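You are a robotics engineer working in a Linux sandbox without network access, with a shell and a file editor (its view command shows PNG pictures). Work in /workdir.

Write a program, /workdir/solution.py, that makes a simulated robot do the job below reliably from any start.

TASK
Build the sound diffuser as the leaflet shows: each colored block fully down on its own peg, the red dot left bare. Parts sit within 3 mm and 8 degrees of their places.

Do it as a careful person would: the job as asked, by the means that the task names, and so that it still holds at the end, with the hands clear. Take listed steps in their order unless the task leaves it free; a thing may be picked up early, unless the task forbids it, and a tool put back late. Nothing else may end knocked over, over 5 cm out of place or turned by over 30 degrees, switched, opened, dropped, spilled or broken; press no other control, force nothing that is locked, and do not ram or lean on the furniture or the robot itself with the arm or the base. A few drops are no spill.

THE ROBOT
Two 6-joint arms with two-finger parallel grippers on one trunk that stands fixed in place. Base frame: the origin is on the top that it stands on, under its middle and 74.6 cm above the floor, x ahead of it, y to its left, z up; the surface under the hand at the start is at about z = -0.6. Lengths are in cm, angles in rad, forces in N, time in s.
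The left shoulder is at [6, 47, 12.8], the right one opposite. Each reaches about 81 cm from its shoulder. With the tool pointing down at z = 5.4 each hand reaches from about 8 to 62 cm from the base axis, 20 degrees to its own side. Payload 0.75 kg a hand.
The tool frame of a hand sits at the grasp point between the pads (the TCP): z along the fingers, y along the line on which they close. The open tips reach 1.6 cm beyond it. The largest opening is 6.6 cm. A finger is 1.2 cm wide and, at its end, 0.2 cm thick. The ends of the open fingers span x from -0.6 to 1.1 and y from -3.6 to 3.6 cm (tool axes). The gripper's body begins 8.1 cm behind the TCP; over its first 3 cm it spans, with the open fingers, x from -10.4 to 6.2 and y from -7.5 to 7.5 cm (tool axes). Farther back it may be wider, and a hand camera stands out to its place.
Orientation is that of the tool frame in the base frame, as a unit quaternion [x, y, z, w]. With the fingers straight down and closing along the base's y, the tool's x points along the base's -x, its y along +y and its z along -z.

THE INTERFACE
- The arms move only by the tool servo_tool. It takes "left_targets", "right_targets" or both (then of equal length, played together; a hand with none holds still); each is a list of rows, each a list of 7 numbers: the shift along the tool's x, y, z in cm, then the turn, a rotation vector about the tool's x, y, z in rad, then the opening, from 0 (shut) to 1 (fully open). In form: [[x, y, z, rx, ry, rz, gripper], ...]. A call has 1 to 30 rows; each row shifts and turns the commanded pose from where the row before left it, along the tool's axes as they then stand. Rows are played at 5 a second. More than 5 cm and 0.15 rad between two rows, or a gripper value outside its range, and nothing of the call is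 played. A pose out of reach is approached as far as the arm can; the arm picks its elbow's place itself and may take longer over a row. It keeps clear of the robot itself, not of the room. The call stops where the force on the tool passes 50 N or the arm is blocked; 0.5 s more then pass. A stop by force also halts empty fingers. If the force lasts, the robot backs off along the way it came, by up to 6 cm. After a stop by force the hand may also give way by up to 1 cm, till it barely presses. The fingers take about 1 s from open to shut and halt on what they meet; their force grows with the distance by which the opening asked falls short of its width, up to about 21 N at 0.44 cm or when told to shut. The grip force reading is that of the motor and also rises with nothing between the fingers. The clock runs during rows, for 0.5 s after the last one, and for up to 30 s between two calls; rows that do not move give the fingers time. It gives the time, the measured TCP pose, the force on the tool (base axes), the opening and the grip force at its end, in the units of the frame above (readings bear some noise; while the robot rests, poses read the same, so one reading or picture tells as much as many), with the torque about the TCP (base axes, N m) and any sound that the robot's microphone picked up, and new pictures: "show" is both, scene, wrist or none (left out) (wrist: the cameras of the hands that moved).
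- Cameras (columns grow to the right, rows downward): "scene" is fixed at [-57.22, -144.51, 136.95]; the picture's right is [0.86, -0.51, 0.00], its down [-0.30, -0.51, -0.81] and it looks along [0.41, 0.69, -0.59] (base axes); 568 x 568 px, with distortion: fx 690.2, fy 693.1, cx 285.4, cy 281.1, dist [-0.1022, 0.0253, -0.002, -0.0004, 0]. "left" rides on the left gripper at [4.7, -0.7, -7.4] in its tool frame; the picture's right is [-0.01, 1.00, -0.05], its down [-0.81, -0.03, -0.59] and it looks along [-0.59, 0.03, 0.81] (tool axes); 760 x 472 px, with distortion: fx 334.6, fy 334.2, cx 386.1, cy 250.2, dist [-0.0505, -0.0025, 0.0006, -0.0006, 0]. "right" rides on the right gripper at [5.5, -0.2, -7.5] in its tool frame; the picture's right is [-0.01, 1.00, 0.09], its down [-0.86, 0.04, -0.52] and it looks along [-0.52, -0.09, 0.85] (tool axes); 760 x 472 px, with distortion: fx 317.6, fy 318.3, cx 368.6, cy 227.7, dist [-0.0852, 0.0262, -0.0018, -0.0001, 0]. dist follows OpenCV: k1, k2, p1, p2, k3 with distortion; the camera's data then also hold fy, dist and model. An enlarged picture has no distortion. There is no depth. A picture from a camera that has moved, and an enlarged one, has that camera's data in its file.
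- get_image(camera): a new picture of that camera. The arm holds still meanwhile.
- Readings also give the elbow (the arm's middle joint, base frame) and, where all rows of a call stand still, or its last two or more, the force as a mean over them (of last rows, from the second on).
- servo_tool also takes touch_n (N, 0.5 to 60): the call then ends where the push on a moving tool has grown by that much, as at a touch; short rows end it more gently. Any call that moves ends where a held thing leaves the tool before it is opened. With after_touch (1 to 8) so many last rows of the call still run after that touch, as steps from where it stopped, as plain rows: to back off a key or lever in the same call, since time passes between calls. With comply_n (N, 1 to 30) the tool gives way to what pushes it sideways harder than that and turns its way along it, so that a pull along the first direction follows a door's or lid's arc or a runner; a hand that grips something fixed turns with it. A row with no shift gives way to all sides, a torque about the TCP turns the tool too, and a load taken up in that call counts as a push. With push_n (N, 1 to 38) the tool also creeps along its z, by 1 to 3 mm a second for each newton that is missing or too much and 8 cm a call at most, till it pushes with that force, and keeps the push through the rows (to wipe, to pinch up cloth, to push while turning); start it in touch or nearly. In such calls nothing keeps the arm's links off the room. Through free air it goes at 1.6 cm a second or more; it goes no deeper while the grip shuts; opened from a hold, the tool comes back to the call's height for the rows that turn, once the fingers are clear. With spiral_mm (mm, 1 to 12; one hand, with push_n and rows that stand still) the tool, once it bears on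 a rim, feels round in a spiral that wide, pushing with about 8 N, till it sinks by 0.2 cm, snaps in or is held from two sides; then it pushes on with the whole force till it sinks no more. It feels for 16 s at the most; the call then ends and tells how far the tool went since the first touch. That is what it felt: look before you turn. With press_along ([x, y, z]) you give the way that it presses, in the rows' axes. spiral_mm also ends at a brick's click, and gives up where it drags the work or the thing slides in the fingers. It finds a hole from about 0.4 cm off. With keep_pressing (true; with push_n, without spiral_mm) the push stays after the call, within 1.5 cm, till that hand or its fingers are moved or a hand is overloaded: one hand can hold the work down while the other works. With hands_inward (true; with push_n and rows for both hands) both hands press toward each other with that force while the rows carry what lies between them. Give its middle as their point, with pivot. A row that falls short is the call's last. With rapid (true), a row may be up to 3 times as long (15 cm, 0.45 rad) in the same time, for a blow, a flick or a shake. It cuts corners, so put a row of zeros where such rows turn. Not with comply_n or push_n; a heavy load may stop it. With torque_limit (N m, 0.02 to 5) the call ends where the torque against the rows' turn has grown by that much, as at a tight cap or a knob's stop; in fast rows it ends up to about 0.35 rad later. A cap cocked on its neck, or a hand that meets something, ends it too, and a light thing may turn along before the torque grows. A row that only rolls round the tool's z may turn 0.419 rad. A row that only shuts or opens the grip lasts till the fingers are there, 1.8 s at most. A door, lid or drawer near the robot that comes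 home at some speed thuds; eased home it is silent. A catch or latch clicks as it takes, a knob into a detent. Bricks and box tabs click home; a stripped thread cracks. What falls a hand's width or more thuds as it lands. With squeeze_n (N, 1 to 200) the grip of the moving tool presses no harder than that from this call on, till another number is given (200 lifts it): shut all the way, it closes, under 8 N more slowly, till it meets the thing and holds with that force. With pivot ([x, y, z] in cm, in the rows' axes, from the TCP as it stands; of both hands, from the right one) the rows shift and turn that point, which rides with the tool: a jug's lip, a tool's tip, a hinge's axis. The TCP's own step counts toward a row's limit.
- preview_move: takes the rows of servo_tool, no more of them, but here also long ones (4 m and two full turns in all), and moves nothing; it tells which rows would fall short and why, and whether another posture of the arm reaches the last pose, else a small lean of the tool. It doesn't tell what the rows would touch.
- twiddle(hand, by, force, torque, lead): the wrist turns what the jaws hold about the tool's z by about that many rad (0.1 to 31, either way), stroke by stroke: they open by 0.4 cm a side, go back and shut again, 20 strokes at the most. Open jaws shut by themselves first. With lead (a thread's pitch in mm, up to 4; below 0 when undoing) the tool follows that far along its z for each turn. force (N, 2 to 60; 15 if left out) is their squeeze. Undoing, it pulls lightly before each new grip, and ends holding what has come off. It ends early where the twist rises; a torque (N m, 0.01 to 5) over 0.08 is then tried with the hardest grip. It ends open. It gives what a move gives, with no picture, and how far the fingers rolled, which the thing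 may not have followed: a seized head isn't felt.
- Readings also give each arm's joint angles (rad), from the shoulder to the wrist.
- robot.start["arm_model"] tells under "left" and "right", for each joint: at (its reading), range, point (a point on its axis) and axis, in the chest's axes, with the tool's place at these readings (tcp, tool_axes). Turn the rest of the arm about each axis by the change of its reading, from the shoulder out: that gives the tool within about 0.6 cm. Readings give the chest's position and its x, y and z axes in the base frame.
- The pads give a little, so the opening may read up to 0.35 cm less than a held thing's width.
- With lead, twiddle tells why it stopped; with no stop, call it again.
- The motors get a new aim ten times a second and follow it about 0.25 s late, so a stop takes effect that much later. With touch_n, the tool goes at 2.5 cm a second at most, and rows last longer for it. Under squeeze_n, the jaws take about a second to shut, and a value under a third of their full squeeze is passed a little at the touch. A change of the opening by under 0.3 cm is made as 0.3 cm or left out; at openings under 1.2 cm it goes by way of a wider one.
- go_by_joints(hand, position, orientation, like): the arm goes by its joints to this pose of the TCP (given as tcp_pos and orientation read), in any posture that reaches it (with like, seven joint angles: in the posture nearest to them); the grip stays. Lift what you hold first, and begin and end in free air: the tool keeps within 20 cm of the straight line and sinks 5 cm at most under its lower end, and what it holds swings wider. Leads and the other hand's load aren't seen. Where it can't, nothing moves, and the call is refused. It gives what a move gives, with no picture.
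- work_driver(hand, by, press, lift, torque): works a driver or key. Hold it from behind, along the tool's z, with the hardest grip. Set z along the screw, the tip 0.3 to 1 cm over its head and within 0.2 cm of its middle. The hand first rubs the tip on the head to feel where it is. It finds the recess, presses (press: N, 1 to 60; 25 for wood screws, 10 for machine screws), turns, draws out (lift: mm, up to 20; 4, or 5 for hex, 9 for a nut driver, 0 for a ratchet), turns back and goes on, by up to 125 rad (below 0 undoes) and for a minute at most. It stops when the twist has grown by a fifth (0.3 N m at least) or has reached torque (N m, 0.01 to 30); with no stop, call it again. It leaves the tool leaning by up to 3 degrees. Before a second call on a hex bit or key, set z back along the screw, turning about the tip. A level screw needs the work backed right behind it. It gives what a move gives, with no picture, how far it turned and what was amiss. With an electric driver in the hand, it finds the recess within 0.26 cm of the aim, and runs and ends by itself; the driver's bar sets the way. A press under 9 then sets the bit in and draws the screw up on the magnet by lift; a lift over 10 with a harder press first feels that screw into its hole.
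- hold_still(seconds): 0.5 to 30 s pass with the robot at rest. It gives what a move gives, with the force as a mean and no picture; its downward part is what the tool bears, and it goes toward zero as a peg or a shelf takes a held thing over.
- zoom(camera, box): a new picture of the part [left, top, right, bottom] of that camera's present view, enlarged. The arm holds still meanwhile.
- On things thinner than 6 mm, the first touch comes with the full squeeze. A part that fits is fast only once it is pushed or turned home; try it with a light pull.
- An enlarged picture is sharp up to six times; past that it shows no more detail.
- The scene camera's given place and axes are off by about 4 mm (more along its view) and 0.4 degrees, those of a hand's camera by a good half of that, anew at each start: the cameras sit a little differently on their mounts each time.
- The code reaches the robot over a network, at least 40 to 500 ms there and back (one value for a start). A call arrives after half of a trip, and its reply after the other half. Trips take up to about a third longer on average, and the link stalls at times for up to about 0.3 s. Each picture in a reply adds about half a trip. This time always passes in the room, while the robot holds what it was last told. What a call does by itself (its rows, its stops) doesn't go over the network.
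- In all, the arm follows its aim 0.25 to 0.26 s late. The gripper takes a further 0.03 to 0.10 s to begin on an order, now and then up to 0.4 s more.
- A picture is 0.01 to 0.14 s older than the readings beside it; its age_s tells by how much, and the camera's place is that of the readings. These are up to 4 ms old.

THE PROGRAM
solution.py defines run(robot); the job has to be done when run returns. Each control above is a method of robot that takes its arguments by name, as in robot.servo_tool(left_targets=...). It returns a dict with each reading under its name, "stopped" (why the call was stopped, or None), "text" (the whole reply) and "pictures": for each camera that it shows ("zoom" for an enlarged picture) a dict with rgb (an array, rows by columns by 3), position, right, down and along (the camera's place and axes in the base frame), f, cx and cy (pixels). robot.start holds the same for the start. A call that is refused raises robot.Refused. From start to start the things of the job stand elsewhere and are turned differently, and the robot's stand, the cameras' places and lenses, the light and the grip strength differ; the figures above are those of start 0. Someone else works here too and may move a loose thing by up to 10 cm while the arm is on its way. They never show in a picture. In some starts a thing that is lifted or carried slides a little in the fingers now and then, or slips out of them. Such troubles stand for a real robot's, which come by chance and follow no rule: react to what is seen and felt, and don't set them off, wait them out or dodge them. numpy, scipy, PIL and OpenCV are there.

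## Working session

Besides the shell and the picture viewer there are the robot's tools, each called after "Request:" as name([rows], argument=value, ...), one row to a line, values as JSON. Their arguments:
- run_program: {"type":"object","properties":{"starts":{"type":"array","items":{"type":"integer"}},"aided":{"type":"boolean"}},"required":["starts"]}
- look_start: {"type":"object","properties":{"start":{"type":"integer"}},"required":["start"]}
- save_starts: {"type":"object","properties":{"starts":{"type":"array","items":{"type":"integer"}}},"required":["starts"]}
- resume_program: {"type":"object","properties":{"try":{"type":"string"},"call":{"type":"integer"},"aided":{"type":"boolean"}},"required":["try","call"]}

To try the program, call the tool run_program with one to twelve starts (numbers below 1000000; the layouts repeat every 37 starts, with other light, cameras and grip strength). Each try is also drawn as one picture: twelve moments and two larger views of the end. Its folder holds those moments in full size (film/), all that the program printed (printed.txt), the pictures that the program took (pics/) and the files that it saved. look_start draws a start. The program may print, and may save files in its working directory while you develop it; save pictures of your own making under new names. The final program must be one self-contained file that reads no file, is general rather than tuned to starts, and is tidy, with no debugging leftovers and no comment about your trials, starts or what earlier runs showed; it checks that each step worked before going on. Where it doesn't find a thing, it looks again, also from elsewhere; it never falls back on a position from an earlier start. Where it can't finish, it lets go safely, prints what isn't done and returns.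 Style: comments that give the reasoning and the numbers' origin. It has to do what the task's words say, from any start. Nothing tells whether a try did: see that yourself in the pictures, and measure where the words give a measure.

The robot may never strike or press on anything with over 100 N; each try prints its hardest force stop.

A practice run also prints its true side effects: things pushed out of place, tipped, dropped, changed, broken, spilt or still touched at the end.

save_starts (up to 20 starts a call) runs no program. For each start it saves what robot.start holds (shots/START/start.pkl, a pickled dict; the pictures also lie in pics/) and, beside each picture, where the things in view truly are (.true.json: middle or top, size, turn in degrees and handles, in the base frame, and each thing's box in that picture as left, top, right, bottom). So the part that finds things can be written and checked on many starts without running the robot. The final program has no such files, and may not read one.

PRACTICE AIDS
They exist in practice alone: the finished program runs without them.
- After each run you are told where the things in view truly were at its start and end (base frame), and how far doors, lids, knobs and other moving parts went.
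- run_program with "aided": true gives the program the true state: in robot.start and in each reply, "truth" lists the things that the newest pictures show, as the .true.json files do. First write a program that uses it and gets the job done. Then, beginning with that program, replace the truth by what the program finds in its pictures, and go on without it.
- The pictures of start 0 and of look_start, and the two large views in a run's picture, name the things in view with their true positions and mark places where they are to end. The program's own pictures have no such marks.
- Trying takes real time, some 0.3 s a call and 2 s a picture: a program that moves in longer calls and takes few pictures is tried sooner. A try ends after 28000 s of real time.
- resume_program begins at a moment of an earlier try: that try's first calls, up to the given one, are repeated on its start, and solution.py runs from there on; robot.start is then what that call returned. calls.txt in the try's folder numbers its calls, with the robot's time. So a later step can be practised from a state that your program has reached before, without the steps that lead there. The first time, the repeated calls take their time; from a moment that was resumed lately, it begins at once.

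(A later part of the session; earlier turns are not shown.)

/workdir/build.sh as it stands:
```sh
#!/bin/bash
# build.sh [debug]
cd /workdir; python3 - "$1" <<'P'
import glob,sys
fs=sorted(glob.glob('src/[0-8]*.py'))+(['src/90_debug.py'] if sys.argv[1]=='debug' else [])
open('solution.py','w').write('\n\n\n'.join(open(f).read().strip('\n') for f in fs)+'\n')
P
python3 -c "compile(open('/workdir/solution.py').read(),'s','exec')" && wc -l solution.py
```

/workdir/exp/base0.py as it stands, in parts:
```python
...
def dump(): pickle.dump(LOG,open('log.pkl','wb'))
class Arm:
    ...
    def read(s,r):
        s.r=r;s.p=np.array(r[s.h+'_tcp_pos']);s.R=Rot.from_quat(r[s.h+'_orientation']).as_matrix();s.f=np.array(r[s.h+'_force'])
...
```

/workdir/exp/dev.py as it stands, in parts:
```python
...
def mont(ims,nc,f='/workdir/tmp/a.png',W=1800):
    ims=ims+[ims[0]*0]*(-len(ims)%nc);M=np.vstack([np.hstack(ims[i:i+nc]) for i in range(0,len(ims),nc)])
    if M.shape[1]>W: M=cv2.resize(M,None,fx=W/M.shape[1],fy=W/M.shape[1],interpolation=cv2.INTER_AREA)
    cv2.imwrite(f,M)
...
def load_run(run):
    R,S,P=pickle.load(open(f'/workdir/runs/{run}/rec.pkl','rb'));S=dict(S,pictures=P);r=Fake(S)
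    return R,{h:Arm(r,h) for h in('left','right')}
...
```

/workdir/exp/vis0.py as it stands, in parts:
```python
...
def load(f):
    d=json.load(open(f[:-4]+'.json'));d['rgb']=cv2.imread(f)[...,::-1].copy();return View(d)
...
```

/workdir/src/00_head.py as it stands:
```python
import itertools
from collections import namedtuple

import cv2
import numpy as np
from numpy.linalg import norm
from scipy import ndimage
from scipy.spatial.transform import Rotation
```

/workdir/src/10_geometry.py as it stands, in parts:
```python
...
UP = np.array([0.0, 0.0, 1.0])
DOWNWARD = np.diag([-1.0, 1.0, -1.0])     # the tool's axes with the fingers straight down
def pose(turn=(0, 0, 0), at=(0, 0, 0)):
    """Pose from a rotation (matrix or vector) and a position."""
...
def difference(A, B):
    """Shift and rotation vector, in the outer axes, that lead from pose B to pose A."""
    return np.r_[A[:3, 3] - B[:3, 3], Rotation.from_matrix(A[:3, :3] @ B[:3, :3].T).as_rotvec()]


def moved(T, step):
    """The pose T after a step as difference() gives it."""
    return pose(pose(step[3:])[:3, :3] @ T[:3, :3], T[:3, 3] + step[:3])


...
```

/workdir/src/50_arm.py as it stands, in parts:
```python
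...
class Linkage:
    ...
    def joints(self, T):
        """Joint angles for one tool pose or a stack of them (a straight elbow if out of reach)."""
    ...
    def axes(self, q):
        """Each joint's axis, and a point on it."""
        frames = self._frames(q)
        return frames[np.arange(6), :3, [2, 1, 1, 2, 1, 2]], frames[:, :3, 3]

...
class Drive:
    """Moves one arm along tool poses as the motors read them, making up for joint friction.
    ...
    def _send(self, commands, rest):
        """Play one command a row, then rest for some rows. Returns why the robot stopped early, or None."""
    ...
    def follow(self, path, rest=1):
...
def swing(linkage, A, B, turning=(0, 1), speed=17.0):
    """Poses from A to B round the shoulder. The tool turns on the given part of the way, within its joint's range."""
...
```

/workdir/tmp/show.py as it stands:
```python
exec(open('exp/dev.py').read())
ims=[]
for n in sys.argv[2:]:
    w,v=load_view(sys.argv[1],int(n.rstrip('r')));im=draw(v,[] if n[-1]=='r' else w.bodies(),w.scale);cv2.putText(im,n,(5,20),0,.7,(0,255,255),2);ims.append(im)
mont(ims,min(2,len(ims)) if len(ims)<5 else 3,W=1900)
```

```bash
cd /workdir && head -48 runs/013_start4/trace.txt | cut -c1-200
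```

```text
WORLD s 1.003 pl[35.8  7.6  0.1] cl[16.5 26.1  0.8] cl[ 30.8 -21.1   0.8] cl[23.3 -7.7  0.8] cl[13.5 10.7  0.8] ol[ 32.6 -11.    2. ] ol[ 36.7 -24.4   2. ] ol[17.4 33.1  2. ] ol[42.8 31.7  2. ] tl[40.
MOVE left cream loose [23.3 -7.7 -1. ] -> (0, 0) [28.3 12.8  1.1] lean 10 cost 0.6 w 6.59
v17 t104 agr 503/0.85 p 225/0.90/1.00 c 50/1.00/1.00 d[-0.06 -0.07 -0.05]
v18 t108 agr 408/0.86 p 205/0.86/1.00 c 78/0.87/1.00 d[ 0.01 -0.06 0. ]
v19 t118 agr 120/0.82 p 103/0.81/1.00 c 83/0.58/1.00 d[ 0.02 0.01 -0.01] dh[ 0.01 0. -0.02 0.28 0.04 -0.38]
v20 t128 agr 408/0.90 p 273/0.88/1.00 c 83/0.57/1.00 d[-0.02 -0.02 -0.01] dh[-0. 0.01 0.02 -0.04 0.02 0.02] off[-0.05 -0. 1.88 0.4 -0.11 -0.06]
v21 t130 agr 384/0.90 p 283/0.91/1.00 c 58/0.69/1.00 d[ 0.03 0.01 -0.02] dh[ -0.93 -0.08 0.16 0.09 -14.4 -0.04] off[ 0.25 -0.83 0.48 -14.21 -2.6 0.05]
  !! insert the hole has missed the peg
STOCK [28.27 12.8   1.13]
v22 t142 agr 379/0.48 p 171/0.02/0.57 c 23/0.43/1.00 d[ 0.06 -0.01 0.02]
v23 t146 agr 343/0.56 p 184/0.64/1.00 o 0/0.00/nan d[ 0.59 -0.65 0.55]
v24 t150 agr 373/0.61 p 186/0.55/0.94 o 22/0.41/0.86 d[ 0.01 0.22 -0.53]
v25 t155 agr 285/0.78 p 200/0.71/1.00 c 28/1.00/1.00 d[ 0.06 -0.05 -0. ]
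v26 t158 agr 309/0.79 p 188/0.82/1.00 o 0/0.00/nan d[ 0.02 0.04 -0.02]
v27 t164 agr 345/0.82 p 147/0.88/1.00 o 16/0.50/0.88 d[ 0.02 0.03 -0.09]
v28 t171 agr 352/0.88 p 194/0.97/1.00 o 3/0.67/nan d[-0.01 -0.01 0.01]
v29 t176 agr 299/0.92 p 214/0.88/1.00 c 27/0.93/1.00 d[ 0.02 -0.01 -0. ]
v30 t183 agr 417/0.90 p 176/0.95/1.00 o 25/1.00/0.81 d[ 0.08 0.03 -0.06]
v31 t190 agr 268/0.93 p 201/0.85/1.00 c 23/0.83/1.00 d[ 0.01 0.01 -0.01]
v32 t196 agr 272/0.90 p 158/0.89/1.00 o 0/0.00/nan d[0.01 0.02 0.07]
v33 t203 agr 398/0.92 p 137/0.94/1.00 o 16/1.00/1.00 d[0.03 0.06 0.01]
v34 t211 agr 358/0.91 p 78/0.96/1.00 o 24/0.92/0.94 d[ 0.03 0.04 -0.05]
v35 t222 agr 186/0.89 p 74/0.97/1.00 c 0/0.00/nan d[-0.04 -0.02 0.06]
v36 t227 agr 303/0.94 p 192/0.89/1.00 c 5/1.00/nan d[ 0. -0.02 0.01]
v37 t235 agr 230/0.91 p 87/0.92/1.00 c 20/0.80/1.00 d[ 0.01 0.06 -0.02]
v38 t242 agr 343/0.94 p 87/0.98/1.00 t 30/0.97/1.00 d[ 0. 0.05 -0.02]
v39 t250 agr 188/0.91 p 66/0.94/1.00 c 17/0.06/0.75 d[-0.03 -0.01 0.04]
v40 t257 agr 281/0.97 p 216/0.97/1.00 o 0/0.00/nan d[ 0.01 0.01 -0.02]
v41 t265 agr 283/0.87 p 138/0.91/1.00 c 8/1.00/nan d[0.04 0.01 0.01]
v42 t274 agr 365/0.96 p 210/0.95/1.00 t 14/1.00/1.00 d[-0. 0.02 -0.01]
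WORLD s 1.003 pl[34.9  8.5  0.1] cl[17.2 25.9  0.8] cl[ 31.  -21.3   0.8] ch[28.4 12.5  3.3] ol[ 37.  -24.8   2. ] tl[ 38.7 -17.3   3.3] bl[ 57.  -23.4   4.5] bl[ 46.3 -20.6   4.5] cl[14.1 10.5  0.8] 
MOVE left cream held [28.5 12.   1.6] -> (0, 0) [27.4 13.8  1.1] lean 24 cost 0.0 w 3.90
v43 t288 agr 412/0.84 p 269/0.92/0.90 c 58/0.74/1.00 d[ 0.32 -0.15 -0.01] dh[ 0.01 0. -0.03 -0.18 -0.1 -0.26] off[ 0.58 -0.2 1.89 0.23 -0.17 -0.09]
v44 t292 agr 400/0.79 p 244/0.86/1.00 c 57/0.75/1.00 d[ 0. 0.01 -0.01] dh[ 0.02 -0.02 -0. -0.08 0.32 0.05] off[-0.13 0.09 2.12 0.59 -0.07 -0.19]
v45 t293 agr 405/0.81 p 254/0.87/1.00 c 57/0.77/1.00 d[0.02 0.01 0.01] dh[ 0.01 0.01 0.01 -0.08 0.33 -0.16] off[ 0.05 -0. 2.02 0.26 0.04 0.06]
v46 t295 agr 381/0.82 p 249/0.90/0.95 c 57/0.79/1.00 d[0.01 0.01 0. ] dh[ 0.07 -0.01 0.01 -0.09 1.35 -0.01] off[ 0.08 -0.01 1.03 1.08 -0.02 -0.1 ]
  push 0.99/5/18 0.98/10/22 0.22/7/15 0.11/9/16 -0.02/11/21 -0.03/13/22 drift 0.33 0.9 
v47 t305 agr 462/0.79 p 308/0.80/1.00 t 25/1.00/nan d[0.01 0.01 0.02]
  proud None
  !! insert the block has not stayed on its peg
STOCK [27.42 13.75  1.13]
v48 t319 agr 555/0.85 p 171/0.65/0.95 c 28/1.00/1.00 d[ 0.15 0.01 -0.03]
v49 t324 agr 503/0.91 p 205/0.78/1.00 t 28/1.00/1.00 d[0.02 0.02 0.01]
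v50 t329 agr 483/0.84 p 233/0.79/0.97 c 10/0.50/1.00 d[0.07 0.03 0. ]
v51 t334 agr 532/0.90 p 181/0.86/0.97 c 23/1.00/1.00 d[ 0.03 -0.04 0.01]
v52 t337 agr 604/0.91 p 208/0.80/1.00 t 32/0.84/1.00 d[0.03 0.01 0.01]
v53 t343 agr 448/0.87 p 122/0.75/1.00 c 29/0.97/1.00 d[ 0.02 -0.01 0.03]
v54 t347 agr 467/0.85 p 235/0.87/1.00 t 55/0.95/1.00 d[-0.01 0.01 -0.04]
```

```bash
cd /workdir && grep -n -B9 -A3 '!! insert' runs/013_start18/trace.txt | head -24 | cut -c1-200; echo; grep -n -B7 -A16 '!! insert' runs/013_start6/trace.txt | head -34 | cut -c1-220; echo; grep -B5 -A22 'held thing' runs/013_start1/trace.txt | cut -c1-200 | head -36
```

```text
27-v32 t263 agr 187/0.87 p 67/0.90/1.00 c 31/1.00/1.00 d[-0.03 0.03 0.06]
28-v33 t268 agr 79/0.96 p 14/0.93/nan c 55/1.00/1.00 d[-0.03 -0.01 -0.01]
29-v34 t274 agr 0/0.00 p 0/0.00/nan c 53/1.00/1.00 d[0.01 0.01 0.01] dh[ 0.01 0.04 -0. -0. -0.17 -0.06]
30-v35 t289 agr 272/0.94 p 219/0.97/0.95 c 52/0.98/1.00 d[-0.02 -0.01 0.01] dh[ 0. 0.01 -0.02 -0.28 0.26 -0.38] off[ 0.05 0.1 2.48 0.2 -0.48 0.38]
31-v36 t294 agr 282/0.94 p 232/0.93/0.95 c 52/1.00/1.00 d[-0.01 -0.03 -0.01] dh[ 0.02 0.01 -0. -0.21 0.25 -0.11] off[ 0.09 0. 2.16 0.09 -0.5 0.13]
32-v37 t296 agr 310/0.92 p 268/0.90/0.95 c 52/1.00/1.00 d[-0.04 -0.05 0.01] dh[ 0.01 0.01 -0.01 -0.09 -0.08 -0.02] off[ 0.06 0.02 0.8 0.24 -0.45 -0.29]
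33-  push 0.77/5/9 0.75/10/16 0.55/14/16 0.19/18/26 0.18/21/25 0.16/24/31 0.08/26/35 -0.06/29/39 -0.28/31/36 -0.55/33/37 drift 0.39 1.2 
34-v38 t310 agr 399/0.87 p 308/0.87/0.91 c 0/0.00/nan d[-0.01 -0.04 0.01]
35-  proud None
36:  !! insert the block has not stayed on its peg
37-STOCK [33.16 11.06  1.58]
38-v39 t329 agr 411/0.87 p 162/0.83/0.87 o 19/1.00/1.00 d[-0.07 -0.03 0.03]
39-v40 t332 agr 394/0.89 p 137/0.79/0.86 t 22/1.00/1.00 d[ 0.01 -0.02 0.04]
--
48-WORLD s 0.926 pl[38.7  4.6  0.6] cl[ 4.8 13.5  1.3] ol[22.9  7.   2.4] ol[22.3 -2.6  2.4] ol[ 32.2 -19.7   2.4] ol[ 46.3 -10.4   2.4] tl[ 40.3 -10.5   3.6] tl[33.7 21.4  3.6] tl[ 54.1 -23.6   3.6] 
49-MOVE left cream loose [ 4.8 13.5 -0.4] -> (0, 0) [33.2 11.   1.6] lean 10 cost 1.2 w 6.59
50-v49 t401 agr 142/0.95 p 0/0.00/nan c 33/1.00/1.00 d[ 0.02 0.04 -0.08]
51-v50 t404 agr 57/0.95 p 0/0.00/nan c 57/0.95/1.00 d[ 0.02 -0.02 -0.1 ]
52-v51 t412 agr 0/0.00 p 0/0.00/nan c 59/0.98/1.00 d[-0.01 -0.03 -0.03] dh[ 0.07 0.13 -0.15 0.26 0.1 0.14]
53-  miss [-0.03 -0.44  1.49 -1.2  -0.92 -0.42] way [ 0.    0.3  -1.77] 
54-  miss [-0.   -0.49  1.27 -1.46 -1.34 -0.13] way [ 0.03  0.44 -1.49] 
55-v52 t427 agr 315/0.83 p 219/0.85/0.95 c 55/0.84/1.00 d[ 0.07 -0.03 0.02] dh[ -1.34 0.01 -0.54 -0.12 -14.19 -0.27] off[ -0.04 -1.73 2.38 -15. 0.69 -0.06]
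56-  miss [-0.16 -0.69  0.32 -0.8  -0.72 -1.24] way [ 0.16  0.73 -0.21] stopped in row 3 (left hand): the force on the tool passed its limit at 50 N (the readings are from after the stop); the command
57:  !! insert stopped in row 3 (left hand): the force on the tool passed its limit at 50 N (the readings are from after the stop); the commanded pose is now the measured one

116-v96 t695 agr 499/0.73 p 148/0.73/0.40 o 59/0.49/0.31 d[ 0.02 -0.01 -0.03]
117-  proud 0.08
118-MOVE right teal loose [ 28.8 -14.6  -1.1] -> (1, 0) [26.3  6.6  1. ] lean 10 cost 0.6 w 5.31
119-v97 t714 agr 482/0.92 p 67/0.67/1.00 t 54/0.98/1.00 d[-0.02 -0.02 -0.04]
120-v98 t718 agr 415/0.92 p 53/0.79/0.92 t 71/0.99/1.00 d[-0.04 0. -0.04]
121-v99 t726 agr 240/0.91 p 49/0.92/1.00 t 74/0.97/1.00 d[-0.02 -0.01 0.01] dh[0.06 0.02 0. 0.41 0.07 0.26]
122-v100 t752 agr 421/0.85 p 109/0.75/0.36 t 74/0.99/1.00 d[ 0.02 -0.06 0.06] dh[-0. 0. -0.04 -0.03 -0.36 0.11] off[ 0.04 -0.08 7.02 -0.16 0.01 -0.25]
123:  !! insert the panel part is not where it was
124-STOCK [26.27  6.59  1.05]
125-v101 t770 agr 308/0.87 p 90/0.74/0.69 t 39/0.23/0.00 d[-0.02 0.01 -0.01]
126-v102 t772 agr 442/0.92 p 78/0.88/0.44 c 23/1.00/1.00 d[ 0.01 -0.03 -0.02]
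127-WORLD s 0.999 pl[32.8  4.8 -0. ] th[26.3  6.5 12.3] tl[ 53.5 -22.1   3.2] bl[ 36.4 -10.7   4.4] bl[36.2 20.   4.4] bl[17.1 35.4  4.4] missing [0, 0, 0, 0]
128-MOVE right teal held [26.3  6.5  8.1] -> (1, 0) [26.3  6.6  1. ] lean 10 cost 0.9 w 3.90
129-  >> right hand out of reach, approached as far as the arm can: row 5 (row 5: the arm would meet the other arm; short by 1.3 cm and 0.035 rad)
130-  >> right hand out of reach, approached as far as the arm can: row 2 (row 2: the arm is stretched; short by 1.1 cm and 0.017 rad)
131-  miss [ 0.86 -2.36 10.41  2.67 -3.29 -1.86] way [ -3.65  50.46 -10.96] the arm was held up
132:  !! insert the arm was held up
133-STOCK [26.3   6.61  1.05]
134-  miss [-4.35 -0.94 -6.79  6.25 -2.    0.88] way [  3.29 -48.54   0.58] the arm was held up
135-  !! take_stock the arm was held up
136-STOCK [26.3   6.61  1.05]
137-v103 t798 agr 316/0.90 p 91/0.74/0.69 t 41/0.29/0.00 d[ 0.02 0.02 -0.01]
138-v104 t800 agr 441/0.90 p 78/0.90/0.44 c 22/1.00/1.00 d[ 0.01 0. -0.01]
139-WORLD s 0.999 pl[32.8  4.8 -0. ] th[26.3  6.5 12.3] tl[ 53.5 -22.2   3.2] bl[ 36.4 -10.7   4.4] bl[36.2 20.   4.4] bl[17.1 35.4  4.4] missing [0, 0, 0, 0]
140-MOVE right teal held [26.3  6.5  8.1] -> (1, 0) [26.3  6.6  1. ] lean 10 cost 0.9 w 3.90
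141-  >> right hand out of reach, approached as far as the arm can: row 7 (row 7: the arm would meet the other arm; short by 0.8 cm and 0.017 rad)
142-  >> right hand out of reach, approached as far as the arm can: row 1 (row 1: the arm is stretched; short by 1.9 cm and 0.017 rad)
143-  miss [-2.31 -0.17  9.86  3.73 -3.97 -2.59] way [ -4.51  50.79 -10.81] the arm was held up
144:  !! insert the arm was held up
145-STOCK [26.29  6.61  1.05]
146-  miss [ 4.76  0.42 -5.59 -1.09  3.38  4.43] way [  6.47 -50.73   1.13] the arm was held up
147-  !! take_stock the arm was held up
148-STOCK [26.29  6.61  1.05]
149-v105 t825 agr 327/0.89 p 92/0.73/0.62 t 42/0.24/0.00 d[ 0. 0.03 -0.02]

  proud 0.12
MOVE right brown loose [48.  -7.2 -1. ] -> None [16. -2. -1.] lean 10 cost 4.4 w 5.08
v131 t995 agr 321/0.92 p 79/0.65/1.00 b 62/1.00/1.00 d[-0.06 0.06 -0.04]
v132 t999 agr 237/0.92 p 66/0.89/nan b 82/1.00/1.00 d[-0.04 0.05 0.02]
v133 t1006 agr 111/0.95 p 57/0.91/nan b 87/0.93/1.00 d[-0. 0.05 0.03] dh[-0.02 0. -0.02 -0.26 -0.01 0.03]
  >> stopped in row 7 (right hand): the held thing left the tool; the commanded pose is now the measured one
  miss [  30.9    -5.22    9.06    5.51    2.03 -148.58] way [-30.83   5.34   1.25] stopped in row 7 (right hand): the held thing left the tool; the commanded pose is now the measured one
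  !! set_down stopped in row 7 (right hand): the held thing left the tool; the commanded pose is now the measured one
STOCK [16.   -2.   -0.98]
  miss [ -5.6    0.03   0.58  -0.6  -22.32   6.16] way [-17.19 -42.74   5.16] the arm was held up
  !! take_stock the arm was held up
STOCK [16.   -2.   -0.98]
  !! take_stock no clear way
STOCK [16.   -2.   -0.98]
  !! take_stock no clear way
STOCK [16.   -2.   -0.98]
  !! take_stock no clear way
STOCK [16.   -2.   -0.98]
  !! take_stock no clear way
```

```bash
cd /workdir && python3 tmp/show.py 013_start4 19 20 21 47 && cp tmp/a.png tmp/b.png && python3 - <<'P'
exec(open('exp/dev.py').read())
F,TR=pickle.load(open('runs/013_start4/more.pkl','rb'))
print(TR[19][0] if isinstance(TR[19],list) else TR[19])
for n in (17,18,19,20,21,22,46,47):
    print(n,[(t['name'][:6],t['centre'],t['size'],t['yaw']) for t in TR[n] if 'cream' in t['name'] or 'panel' in t['name']])
F,TR=pickle.load(open('runs/013_start18/more.pkl','rb'))
for n in (36,37,38,39):
    print(n,[(t['name'][:6],t['centre'],t['yaw']) for t in TR[n] if 'cream' in t['name'] or 'panel' in t['name']])
P
```

```text
{'name': 'diffuser panel', 'centre': [36.0, 7.6, 0.9], 'size': [19.9, 19.9, 3.3], 'yaw': -80.0, 'tilt': 0, 'foot_top_z': [-0.8, 2.5]}
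17 [('diffus', [36.0, 7.6, 0.9], [19.9, 19.9, 3.3], -80.0), ('cream ', [13.7, 10.7, 1.0], [4.0, 4.0, 3.5], -139.0), ('cream ', [30.9, -21.1, 1.0], [4.0, 4.0, 3.5], 170.0), ('cream ', [23.5, -7.7, 1.0], [4.0, 4.0, 3.5], -61.0), ('cream ', [16.8, 26.2, 1.0], [4.0, 4.0, 3.5], -8.0)]
18 [('diffus', [36.0, 7.6, 0.9], [19.9, 19.9, 3.3], -80.0), ('cream ', [13.7, 10.7, 1.0], [4.0, 4.0, 3.5], -139.0), ('cream ', [30.9, -21.1, 1.0], [4.0, 4.0, 3.5], 170.0), ('cream ', [23.5, -7.7, 1.0], [4.0, 4.0, 3.5], -61.0), ('cream ', [16.8, 26.2, 1.0], [4.0, 4.0, 3.5], -8.0)]
19 [('diffus', [36.0, 7.6, 0.9], [19.9, 19.9, 3.3], -80.0), ('cream ', [13.7, 10.7, 1.0], [4.0, 4.0, 3.5], -139.0), ('cream ', [23.5, -7.6, 1.1], [4.0, 4.0, 3.5], -61.0), ('cream ', [16.8, 26.2, 1.0], [4.0, 4.0, 3.5], -8.0)]
20 [('diffus', [36.0, 7.6, 0.9], [19.9, 19.9, 3.3], -80.0), ('cream ', [13.7, 10.7, 1.0], [4.0, 4.0, 3.5], -139.0), ('cream ', [30.9, -21.1, 1.0], [4.0, 4.0, 3.5], 170.0), ('cream ', [28.2, 12.8, 5.0], [4.0, 4.0, 3.5], -169.0), ('cream ', [16.8, 26.2, 1.0], [4.0, 4.0, 3.5], -8.0)]
21 [('diffus', [36.0, 7.6, 0.9], [19.9, 19.9, 3.3], -80.0), ('cream ', [13.7, 10.7, 1.0], [4.0, 4.0, 3.5], -139.0), ('cream ', [30.9, -21.1, 1.0], [4.0, 4.0, 3.5], 170.0), ('cream ', [28.4, 12.8, 3.9], [4.0, 4.0, 3.5], -169.0), ('cream ', [16.8, 26.2, 1.0], [4.0, 4.0, 3.5], -8.0)]
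22 [('diffus', [34.6, 8.8, 0.9], [19.9, 19.9, 3.3], -80.0), ('cream ', [13.7, 10.7, 1.0], [4.0, 4.0, 3.5], -139.0), ('cream ', [30.9, -21.1, 1.0], [4.0, 4.0, 3.5], 170.0), ('cream ', [31.0, 45.1, 26.0], [4.0, 4.0, 3.5], -90.0), ('cream ', [16.8, 26.2, 1.0], [4.0, 4.0, 3.5], -8.0)]
46 [('diffus', [34.6, 8.8, 0.9], [19.9, 19.9, 3.3], -80.0), ('cream ', [13.7, 10.7, 1.0], [4.0, 4.0, 3.5], -139.0), ('cream ', [27.0, 14.3, 4.5], [4.0, 4.0, 3.5], -170.0), ('cream ', [16.8, 26.2, 1.0], [4.0, 4.0, 3.5], -8.0)]
47 [('diffus', [34.5, 8.9, 0.9], [19.9, 19.9, 3.3], -80.0), ('cream ', [13.7, 10.7, 1.0], [4.0, 4.0, 3.5], -139.0), ('cream ', [27.1, 13.9, 3.5], [4.0, 4.0, 3.5], -170.0), ('cream ', [16.8, 26.2, 1.0], [4.0, 4.0, 3.5], -8.0)]
36 [('diffus', [39.0, 4.9, 1.4], -94.0), ('cream ', [40.8, 2.8, 3.4], 85.0), ('cream ', [33.6, 11.3, 5.6], -4.0), ('cream ', [36.6, -1.0, 3.4], 176.0), ('cream ', [5.1, 13.5, 1.5], 124.0)]
37 [('diffus', [39.0, 4.9, 1.4], -94.0), ('cream ', [40.8, 2.8, 3.4], 85.0), ('cream ', [33.5, 11.3, 4.2], -5.0), ('cream ', [36.6, -1.0, 3.4], 176.0), ('cream ', [5.1, 13.5, 1.5], 124.0)]
38 [('diffus', [39.0, 4.9, 1.4], -94.0), ('cream ', [40.8, 2.8, 3.4], 85.0), ('cream ', [33.4, 11.0, 3.8], -4.0), ('cream ', [36.6, -1.0, 3.4], 176.0), ('cream ', [5.1, 13.5, 1.5], 124.0)]
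39 [('diffus', [39.0, 4.9, 1.4], -94.0), ('cream ', [40.8, 2.8, 3.4], 85.0), ('cream ', [33.4, 11.0, 3.8], -4.0), ('cream ', [36.6, -1.0, 3.4], 176.0), ('cream ', [5.1, 13.5, 1.5], 124.0)]
```

View /workdir/tmp/b.png

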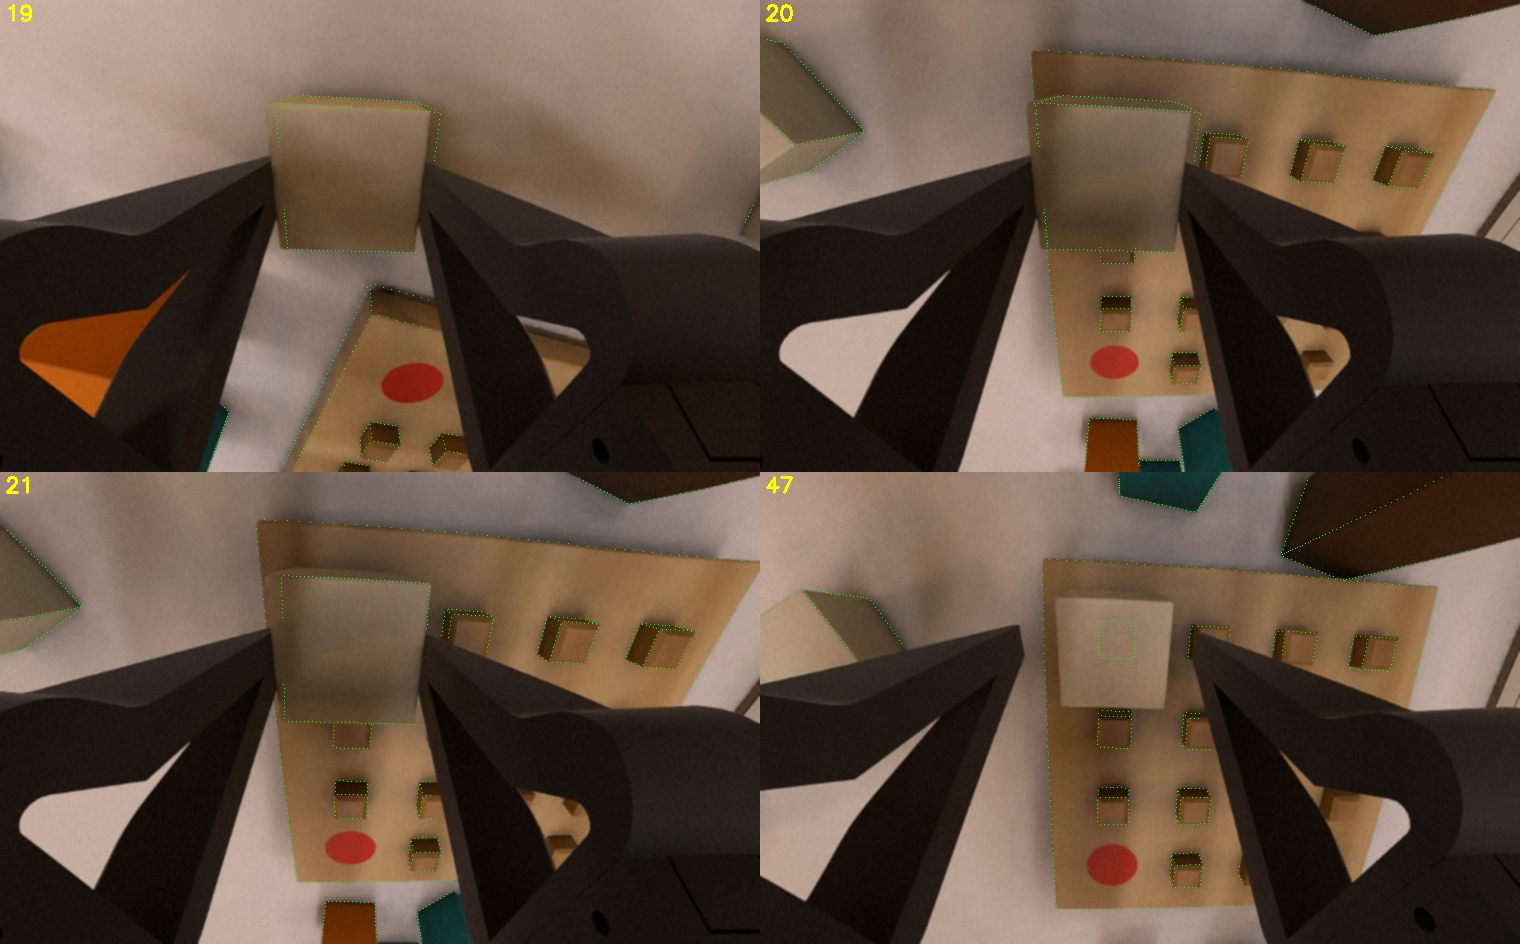

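```bash
cd /workdir && python3 - <<'P'
exec(open('exp/dev.py').read())
F,TR=pickle.load(open('runs/013_start4/more.pkl','rb'))
R,A=load_run('013_start4');L=A['left'].linkage
for f in F[23:36]:
    side,r0,goal,r1,l0,l1,n,f1,f0,g,st=f
    print(side[0],n,'z0 %.2f'%r0[2,3],'way',difference(goal,r0)[:3],'miss',difference(r1,goal)[:3],'dq',((L.joints(goal)-L.joints(r0))*1e3).round(),'lead',(l0*1e3).round(),(l1*1e3).round(),'%.1f'%g,f1[2])
for n in (18,19,20): print(R[n]['tool'][:3,3],R[n]['opening'],R[n]['hold'] if n>18 else '')
print(difference(R[19]['mount'],A['left'].eye.given_mount)*[1,1,1,57,57,57])
for r in ('009_start4','011_start4','012_start4'):
    R2,A2=load_run(r);print(difference([x for x in R2 if 'mount' in x and x['side']=='left'][0]['mount'],A2['left'].eye.given_mount)*[1,1,1,57,57,57])
P
```

```text
l 36 z0 28.10 way [ -7.06 -53.23 -14.74] miss [-0.49 -0.25 -0.6 ] dq [-1138.  1295. -1372.  -160.    37. -1644.] lead [-12.  -5.   6.  15.  -4. -10.] [ -0. -13.  29.  -3. -15.   2.] 0.8 -2.2
l 7 z0 12.76 way [ 0.55  0.29 -6.67] miss [ 0.03  0.2  -0.39] dq [  19.  -94.  409.  -20. -321.   64.] lead [ -0. -13.  29.  -3. -15.   2.] [  6. -34.  32. -14. -19.   8.] 0.8 1.7
l 2 z0 5.70 way [-0.03 -0.2   0.39] miss [-0.    0.1  -0.16] dq [ 1. -1. -9. -8.  2.  2.] lead [  6. -34.  32. -14. -19.   8.] [  4. -34.  15.  -9. -13.   5.] 0.8 -5.0
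l 1 z0 5.93 way [ 0.   -0.1   0.16] miss [-0.06 -0.05  0.08] dq [-2. -0. -5.  5.  0. -3.] lead [  4. -34.  15.  -9. -13.   5.] [ -2. -31.  11.  -1.  -8.   0.] 0.8 -5.9
l 1 z0 6.17 way [ 0.03  0.12 -0.06] miss [-0.06  0.17 -0.22] dq [-0. -2.  5.  5.  0. -4.] lead [ -2. -31.  11.  -1.  -8.   0.] [ -0. -30.  15.  -6.  -8.   0.] 0.8 0.8
l 1 z0 5.89 way [ 0.06 -0.17  0.22] miss [ 0.01 -0.15  0.52] dq [ 2.  1. -9. -5.  1. -0.] lead [ -0. -30.  15.  -6.  -8.   0.] [  6.  -6.  15. -11. -13.   3.] 0.8 1.9
l 2 z0 6.63 way [-0.01  0.15 -0.52] miss [ 0.04 -0.03  0.12] dq [ 1.  3. 11. -1. -6.  3.] lead [  6.  -6.  15. -11. -13.   3.] [ 4.  1. 15. -5. -9.  6.] 0.8 3.8
l 5 z0 6.23 way [-0.03  0.03 -3.63] miss [0.04 0.09 0.04] dq [ -2.  30.  64.   4. -85.  16.] lead [ 4.  1. 15. -5. -9.  6.] [-2.  5.  8. -4. -6.  3.] 0.8 2.9
l 1 z0 2.64 way [-0.04 -0.09 -0.04] miss [-0.07  0.08 -0.12] dq [-0.  4. -7. -3.  3. -4.] lead [-2.  5.  8. -4. -6.  3.] [-2.  5. -3. -5. -2. -6.] 0.8 -0.7
l 1 z0 2.48 way [ 0.07 -0.08  0.12] miss [ 0.07 -0.12  0.23] dq [-0. -0. -3.  3. -0. -4.] lead [-2.  5. -3. -5. -2. -6.] [ -2. -15.   4.  -3.  -9.   2.] 0.8 -3.7
l 3 z0 2.96 way [-0.  -0.   1.2] miss [-0.11  0.3  -1.09] dq [ -0.  -9. -23.   1.  32.  -6.] lead [ -0. -15.   9.  -5. -11.   5.] [ -0. -25.  -8.  -5.   3.   4.] 0.0 -6.2
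l 29 z0 3.07 way [ 4.42 19.55  4.85] miss [ 0.09 -0.05  0.62] dq [ 162. -525.  757.  231.  -65. 2023.] lead [ -0. -25.  -8.  -5.   3.   4.] [  2. -11.   2.  -2.  -2.   2.] 0.0 -1.6
l 4 z0 8.54 way [-0.09  0.05 -1.62] miss [ 0.03 -0.11  0.24] dq [ -3.  27.  17.   4. -29.  -8.] lead [  2. -11.   2.  -2.  -2.   2.] [-4. 13.  4.  1. -0. -7.] 0.0 4.5
[23.86 -7.54  6.12] 5.3 
[23.86 -7.28  3.  ] 3.9 [[-0.99  0.    0.17 -0.05]
 [-0.    1.   -0.    0.23]
 [-0.17 -0.   -0.99  3.89]
 [ 0.    0.    0.    1.  ]]
[28.07 12.16  6.88] 3.9 [[-0.99  0.    0.17 -0.05]
 [-0.    1.   -0.    0.24]
 [-0.17 -0.   -0.99  3.92]
 [ 0.    0.    0.    1.  ]]
[-0.22  0.07 -0.   -0.23 -0.1   0.02]
[-0.22  0.07 -0.   -0.23 -0.11  0.02]Traceback (most recent call last):
  File "<stdin>", line 10, in <module>
  File "<string>", line 44, in load_run
FileNotFoundError: [Errno 2] No such file or directory: '/workdir/runs/011_start4/rec.pkl'
```

```bash
cd /workdir && cat > tmp/j1.py <<'P'
exec(open('exp/dev.py').read())
rows=[]
for run,side in (('013_start1','left'),('013_start4','left'),('013_start6','left'),('013_start6','right'),('013_start18','left')):
    F,TR=pickle.load(open(f'runs/{run}/more.pkl','rb'));R,A=load_run(run);L=A[side].linkage
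    ims=[np.full((190,300,3),255,np.uint8) for j in range(6)]
    for im in ims:
        for y in range(-40,41,10): im[int(95-y*2.2)]=220 if y else 120
    for f in F:
        s,r0,goal,r1,l0,l1,n,f1,f0,g,st=f
        if s!=side: continue
        if st: break
        if n>12: continue
        q=L.joints(r1);dq=q-L.joints(r0);w=r1[:3,3]-L.hand*r1[:3,2]*.6
        x=norm((w-L.shoulder)[:2])
        for j in range(6):
            if abs(dq[j])>.003: cv2.circle(ims[j],(int((x-15)*6),int(95-l1[j]*2200)),2 if abs(dq[j])>.015 else 1,(0,0,255) if dq[j]>0 else (255,0,0),-1)
    for im in ims: im[:,-1]=0;im[-1]=0
    rows+=ims
mont(rows,6)
P
python3 tmp/j1.py
```

```text
(no output)
```

View /workdir/tmp/a.png

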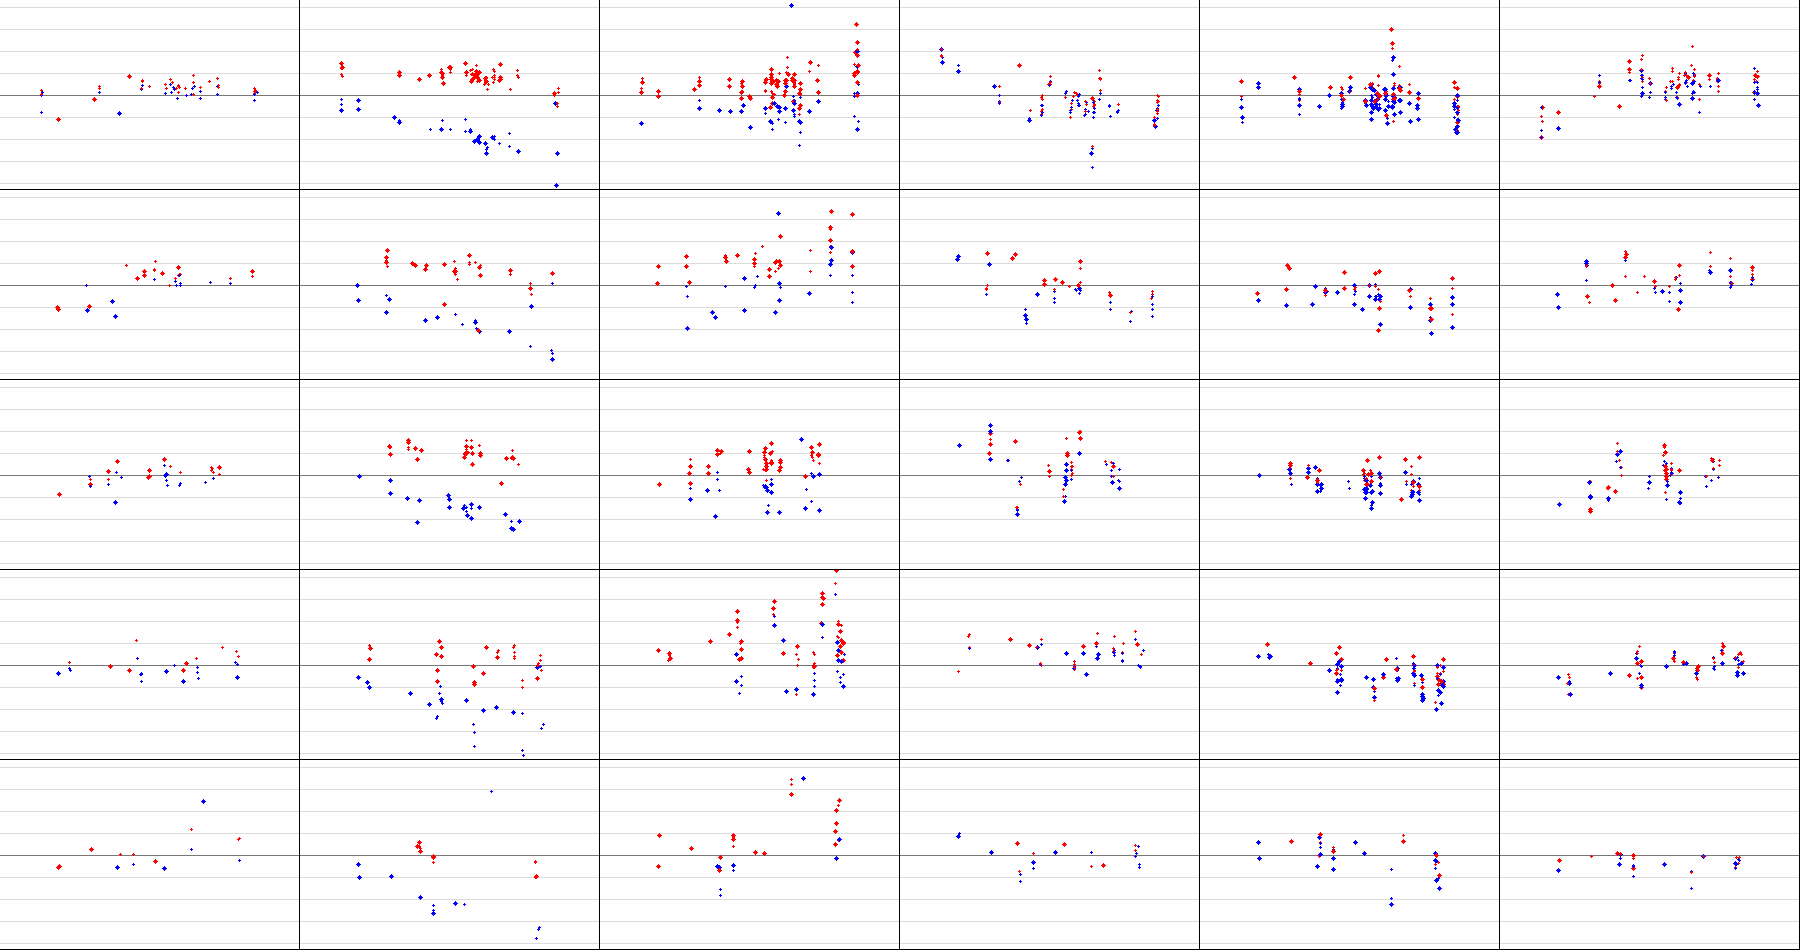

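```bash
cd /workdir && cat src/00_head.py src/10_geometry.py src/20_shapes.py src/50_arm.py > solution.py && cat >> solution.py <<'P'

import pickle
def run(robot):
    d=Drive(robot,'left');out={}
    d.follow(swing(d.linkage,d.reading,pose(DOWNWARD,(32,10,20))))
    for name,step,dither in (('z',(0,0,-.02,0,0,0),0),('zd',(0,0,-.02,0,0,0),.012),('zd2',(0,0,-.02,0,0,0),.03),('x',(.02,0,0,0,0,0),0),('xd',(.02,0,0,0,0,0),.03),('r',(0,0,0,0,0,.001),0)):
        step=np.array(step,float);L=out[name]=[]
        d._send([moved(d.command,step*25*k) for k in (1,2,3,4)],2)
        for i in range(30):
            c=moved(d.command,step)
            d._send(([c@pose(dither*UP)] if dither else [])+[c],1)
            L.append((d.command,d.reading,d.linkage.joints(d.command),d.linkage.joints(d.reading),d.reply['left_force']))
    pickle.dump(out,open('o.pkl','wb'))
P
```

```text
(no output)
```

Request:
run_program(starts=[4], aided=true)

```text
start 4: the program ran to its end; ended at 206 s after 187 calls; force stops 0; side effects: none; picture: runs/014_start4/film.png
truly, at the start (base frame, cm): diffuser panel middle [36.0, 7.6, 0.9], turned -80.0 degrees; cream block middle [13.7, 10.7, 1.0], turned -139.0 degrees; cream block middle [30.9, -21.1, 1.0], turned 170.0 degrees; cream block middle [23.5, -7.7, 1.0], turned -61.0 degrees; cream block middle [16.8, 26.2, 1.0], turned -8.0 degrees; orange block middle [43.1, 31.6, 2.2], turned -37.0 degrees; orange block middle [36.8, -24.4, 2.2], turned 79.0 degrees; orange block middle [32.7, -10.9, 2.2], turned -84.0 degrees; orange block middle [17.8, 33.1, 2.2], turned 153.0 degrees; teal block middle [41.1, -9.1, 3.5], turned -122.0 degrees; teal block middle [38.4, -16.9, 3.5], turned -84.0 degrees; teal block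 middle [27.7, 23.1, 3.5], turned -87.0 degrees; teal block middle [36.5, 31.6, 3.5], turned -108.0 degrees; brown block middle [36.9, 22.2, 4.7], turned -94.0 degrees; brown block middle [56.7, -22.9, 4.7], turned 14.0 degrees; brown block middle [45.9, -20.2, 4.7], turned -132.0 degrees
truly, at the end (base frame, cm): diffuser panel middle [36.0, 7.6, 0.9], turned -80.0 degrees; cream block middle [13.7, 10.7, 1.0], turned -139.0 degrees; cream block middle [30.9, -21.1, 1.0], turned 170.0 degrees; cream block middle [23.5, -7.7, 1.0], turned -61.0 degrees; cream block middle [16.8, 26.2, 1.0], turned -8.0 degrees; orange block middle [43.1, 31.6, 2.2], turned -37.0 degrees; orange block middle [36.8, -24.4, 2.2], turned 79.0 degrees; orange block middle [32.7, -10.9, 2.2], turned -84.0 degrees; orange block middle [17.8, 33.1, 2.2], turned 153.0 degrees; teal block middle [41.1, -9.1, 3.5], turned -122.0 degrees; teal block middle [38.4, -16.9, 3.5], turned -84.0 degrees; teal block middle [27.7, 23.1, 3.5], turned -87.0 degrees; teal block middle [36.5, 31.6, 3.5], turned -108.0 degrees; brown block middle [36.9, 22.2, 4.7], turned -94.0 degrees; brown block middle [56.7, -22.9, 4.7], turned 14.0 degrees; brown block middle [45.9, -20.2, 4.7], turned -132.0 degrees
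```

```bash
cd /workdir && ./build.sh debug && cat > tmp/j2.py <<'P'
exec(open('exp/dev.py').read())
O=pickle.load(open(f'runs/{sys.argv[1]}/o.pkl','rb'));ims=[]
C=[(0,0,255),(0,160,0),(255,0,0),(0,200,200),(200,0,200),(0,0,0)]
for k,L in O.items():
    l=np.array([x[2]-x[3] for x in L])*1e3;e=np.array([difference(x[1],x[0]) for x in L])
    im=np.full((330,400,3),255,np.uint8)
    for y in range(-20,21,5): im[165-y*8]=230
    for j in range(6): cv2.polylines(im,[np.c_[np.arange(len(l))*390/len(l)+5,165-l[:,j]*8].astype(np.int32)],0,C[j])
    cv2.putText(im,k,(5,20),0,.7,(0,0,0),1);ims.append(im);print(k,'lead sd',l.std(0),'pos sd mm',e[:,:3].std(0)*10,'range',np.ptp(e[:,:3],axis=0)*10)
mont(ims,3)
P
python3 tmp/j2.py 014_start4
```

```text
1862 solution.py
z lead sd [0.56 0.92 1.49 0.53 1.02 0.58] pos sd mm [0.24 0.24 0.61] range [0.7 1.  2.4]
zd lead sd [0.28 0.71 1.98 0.61 2.16 1.84] pos sd mm [0.17 0.21 0.58] range [0.8 0.9 2.6]
zd2 lead sd [0.56 0.59 3.81 0.7  3.69 2.22] pos sd mm [0.47 0.24 1.22] range [1.8 1.1 4. ]
x lead sd [0.85 1.37 2.38 0.19 1.84 1.07] pos sd mm [0.34 0.43 0.39] range [1.3 1.9 1.2]
xd lead sd [1.04 1.32 2.64 1.46 2.73 3.08] pos sd mm [0.6  0.55 0.26] range [2.7 2.  1. ]
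r lead sd [0.32 0.34 0.55 0.59 0.69 3.31] pos sd mm [0.14 0.1  0.  ] range [0.3 0.2 0. ]
```

View /workdir/tmp/a.png

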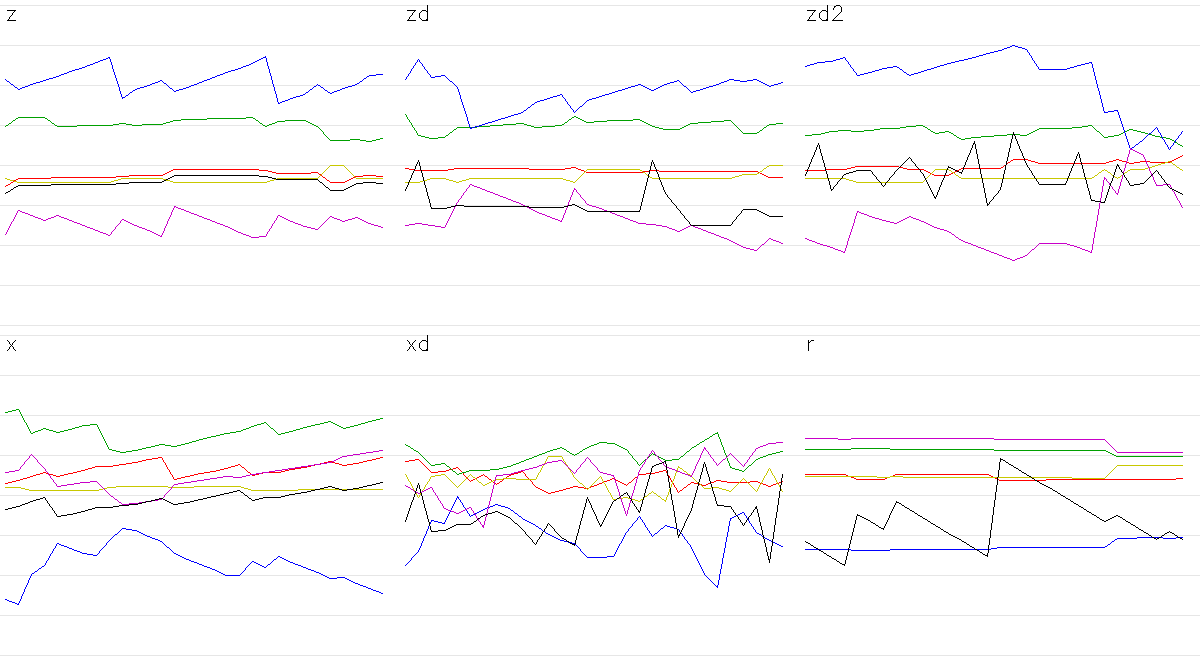

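```bash
cd /workdir && python3 - <<'P'
exec(open('exp/dev.py').read())
O=pickle.load(open('runs/014_start4/o.pkl','rb'));R,A=load_run('013_start4');K=A['left'].linkage
np.set_printoptions(precision=0,linewidth=220)
for k in ('z','zd2','xd'):
    L=O[k];l=np.array([x[2]-x[3] for x in L])*1e3;t=[]
    for x in L:
        a,o=K.axes(x[3]);t.append(np.cross(a,x[1][:3,3]-o)@x[4]/Drive.STIFFNESS*-1e3)
    t=np.array(t)
    print(k);print(' lead',l[:,2].round().astype(int));print(' forc',t[:,2].round().astype(int)); print(' dq  ',(np.diff([x[3][2] for x in L],prepend=L[0][3][2])*1e3).round().astype(int))
P
```

```text
z
 lead [11  9 10 11 11 12 12 13 13  8  9 10 11  9 10 10 11 12 12 13 14  8  8  9 10  9 10 10 11 11]
 forc [12 11 10 11 11 11 10 10 10 12 10  8  7 11 11 11 11 11 11 10 12 11  4  6 11 -1  5 12 12 12]
 dq   [ 0  2  0  0  0  0  0  0  0  6  0  0  0  2  0  0  0  0  0  0  0  6  0  0 -1  2  0  0  0  0]
zd2
 lead [12 13 13 13 11 12 12 12 11 12 12 13 13 13 14 14 15 14 12 12 12 12 13  7  7  2  3  5  2  4]
 forc [ 5  7  6  6 12  7  6  5  6  8  8  8 11  8  8  7  8 10  9  4  4  7  7 14 -3 15  9 -4  3  5]
 dq   [ 0  0  0  0  3  0  0  0  1  0  0  0  0  0  0  0  0  1  3  0  0  0  0  7  0  5 -1 -1  3 -2]
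xd
 lead [ -9  -7  -3  -4   0  -3  -2  -1  -2  -3  -4  -5  -6  -6  -8  -8  -8  -5  -3  -5  -4  -4  -7 -10 -12  -3  -2  -5  -6  -6]
 forc [-23 -20  -3 -24 -19 -22 -25 -11  -6  -4  -9 -17 -21 -24 -17 -24 -16 -27   6   5   3 -14 -20 -15 -21  12  -8  -2   5  -1]
 dq   [ 0 -2 -5  0 -4  2 -2 -1  0  0  0  0  0  0  1 -1 -1 -4 -3  2 -2  0  1  3  1 -9 -2  2  0  0]
```

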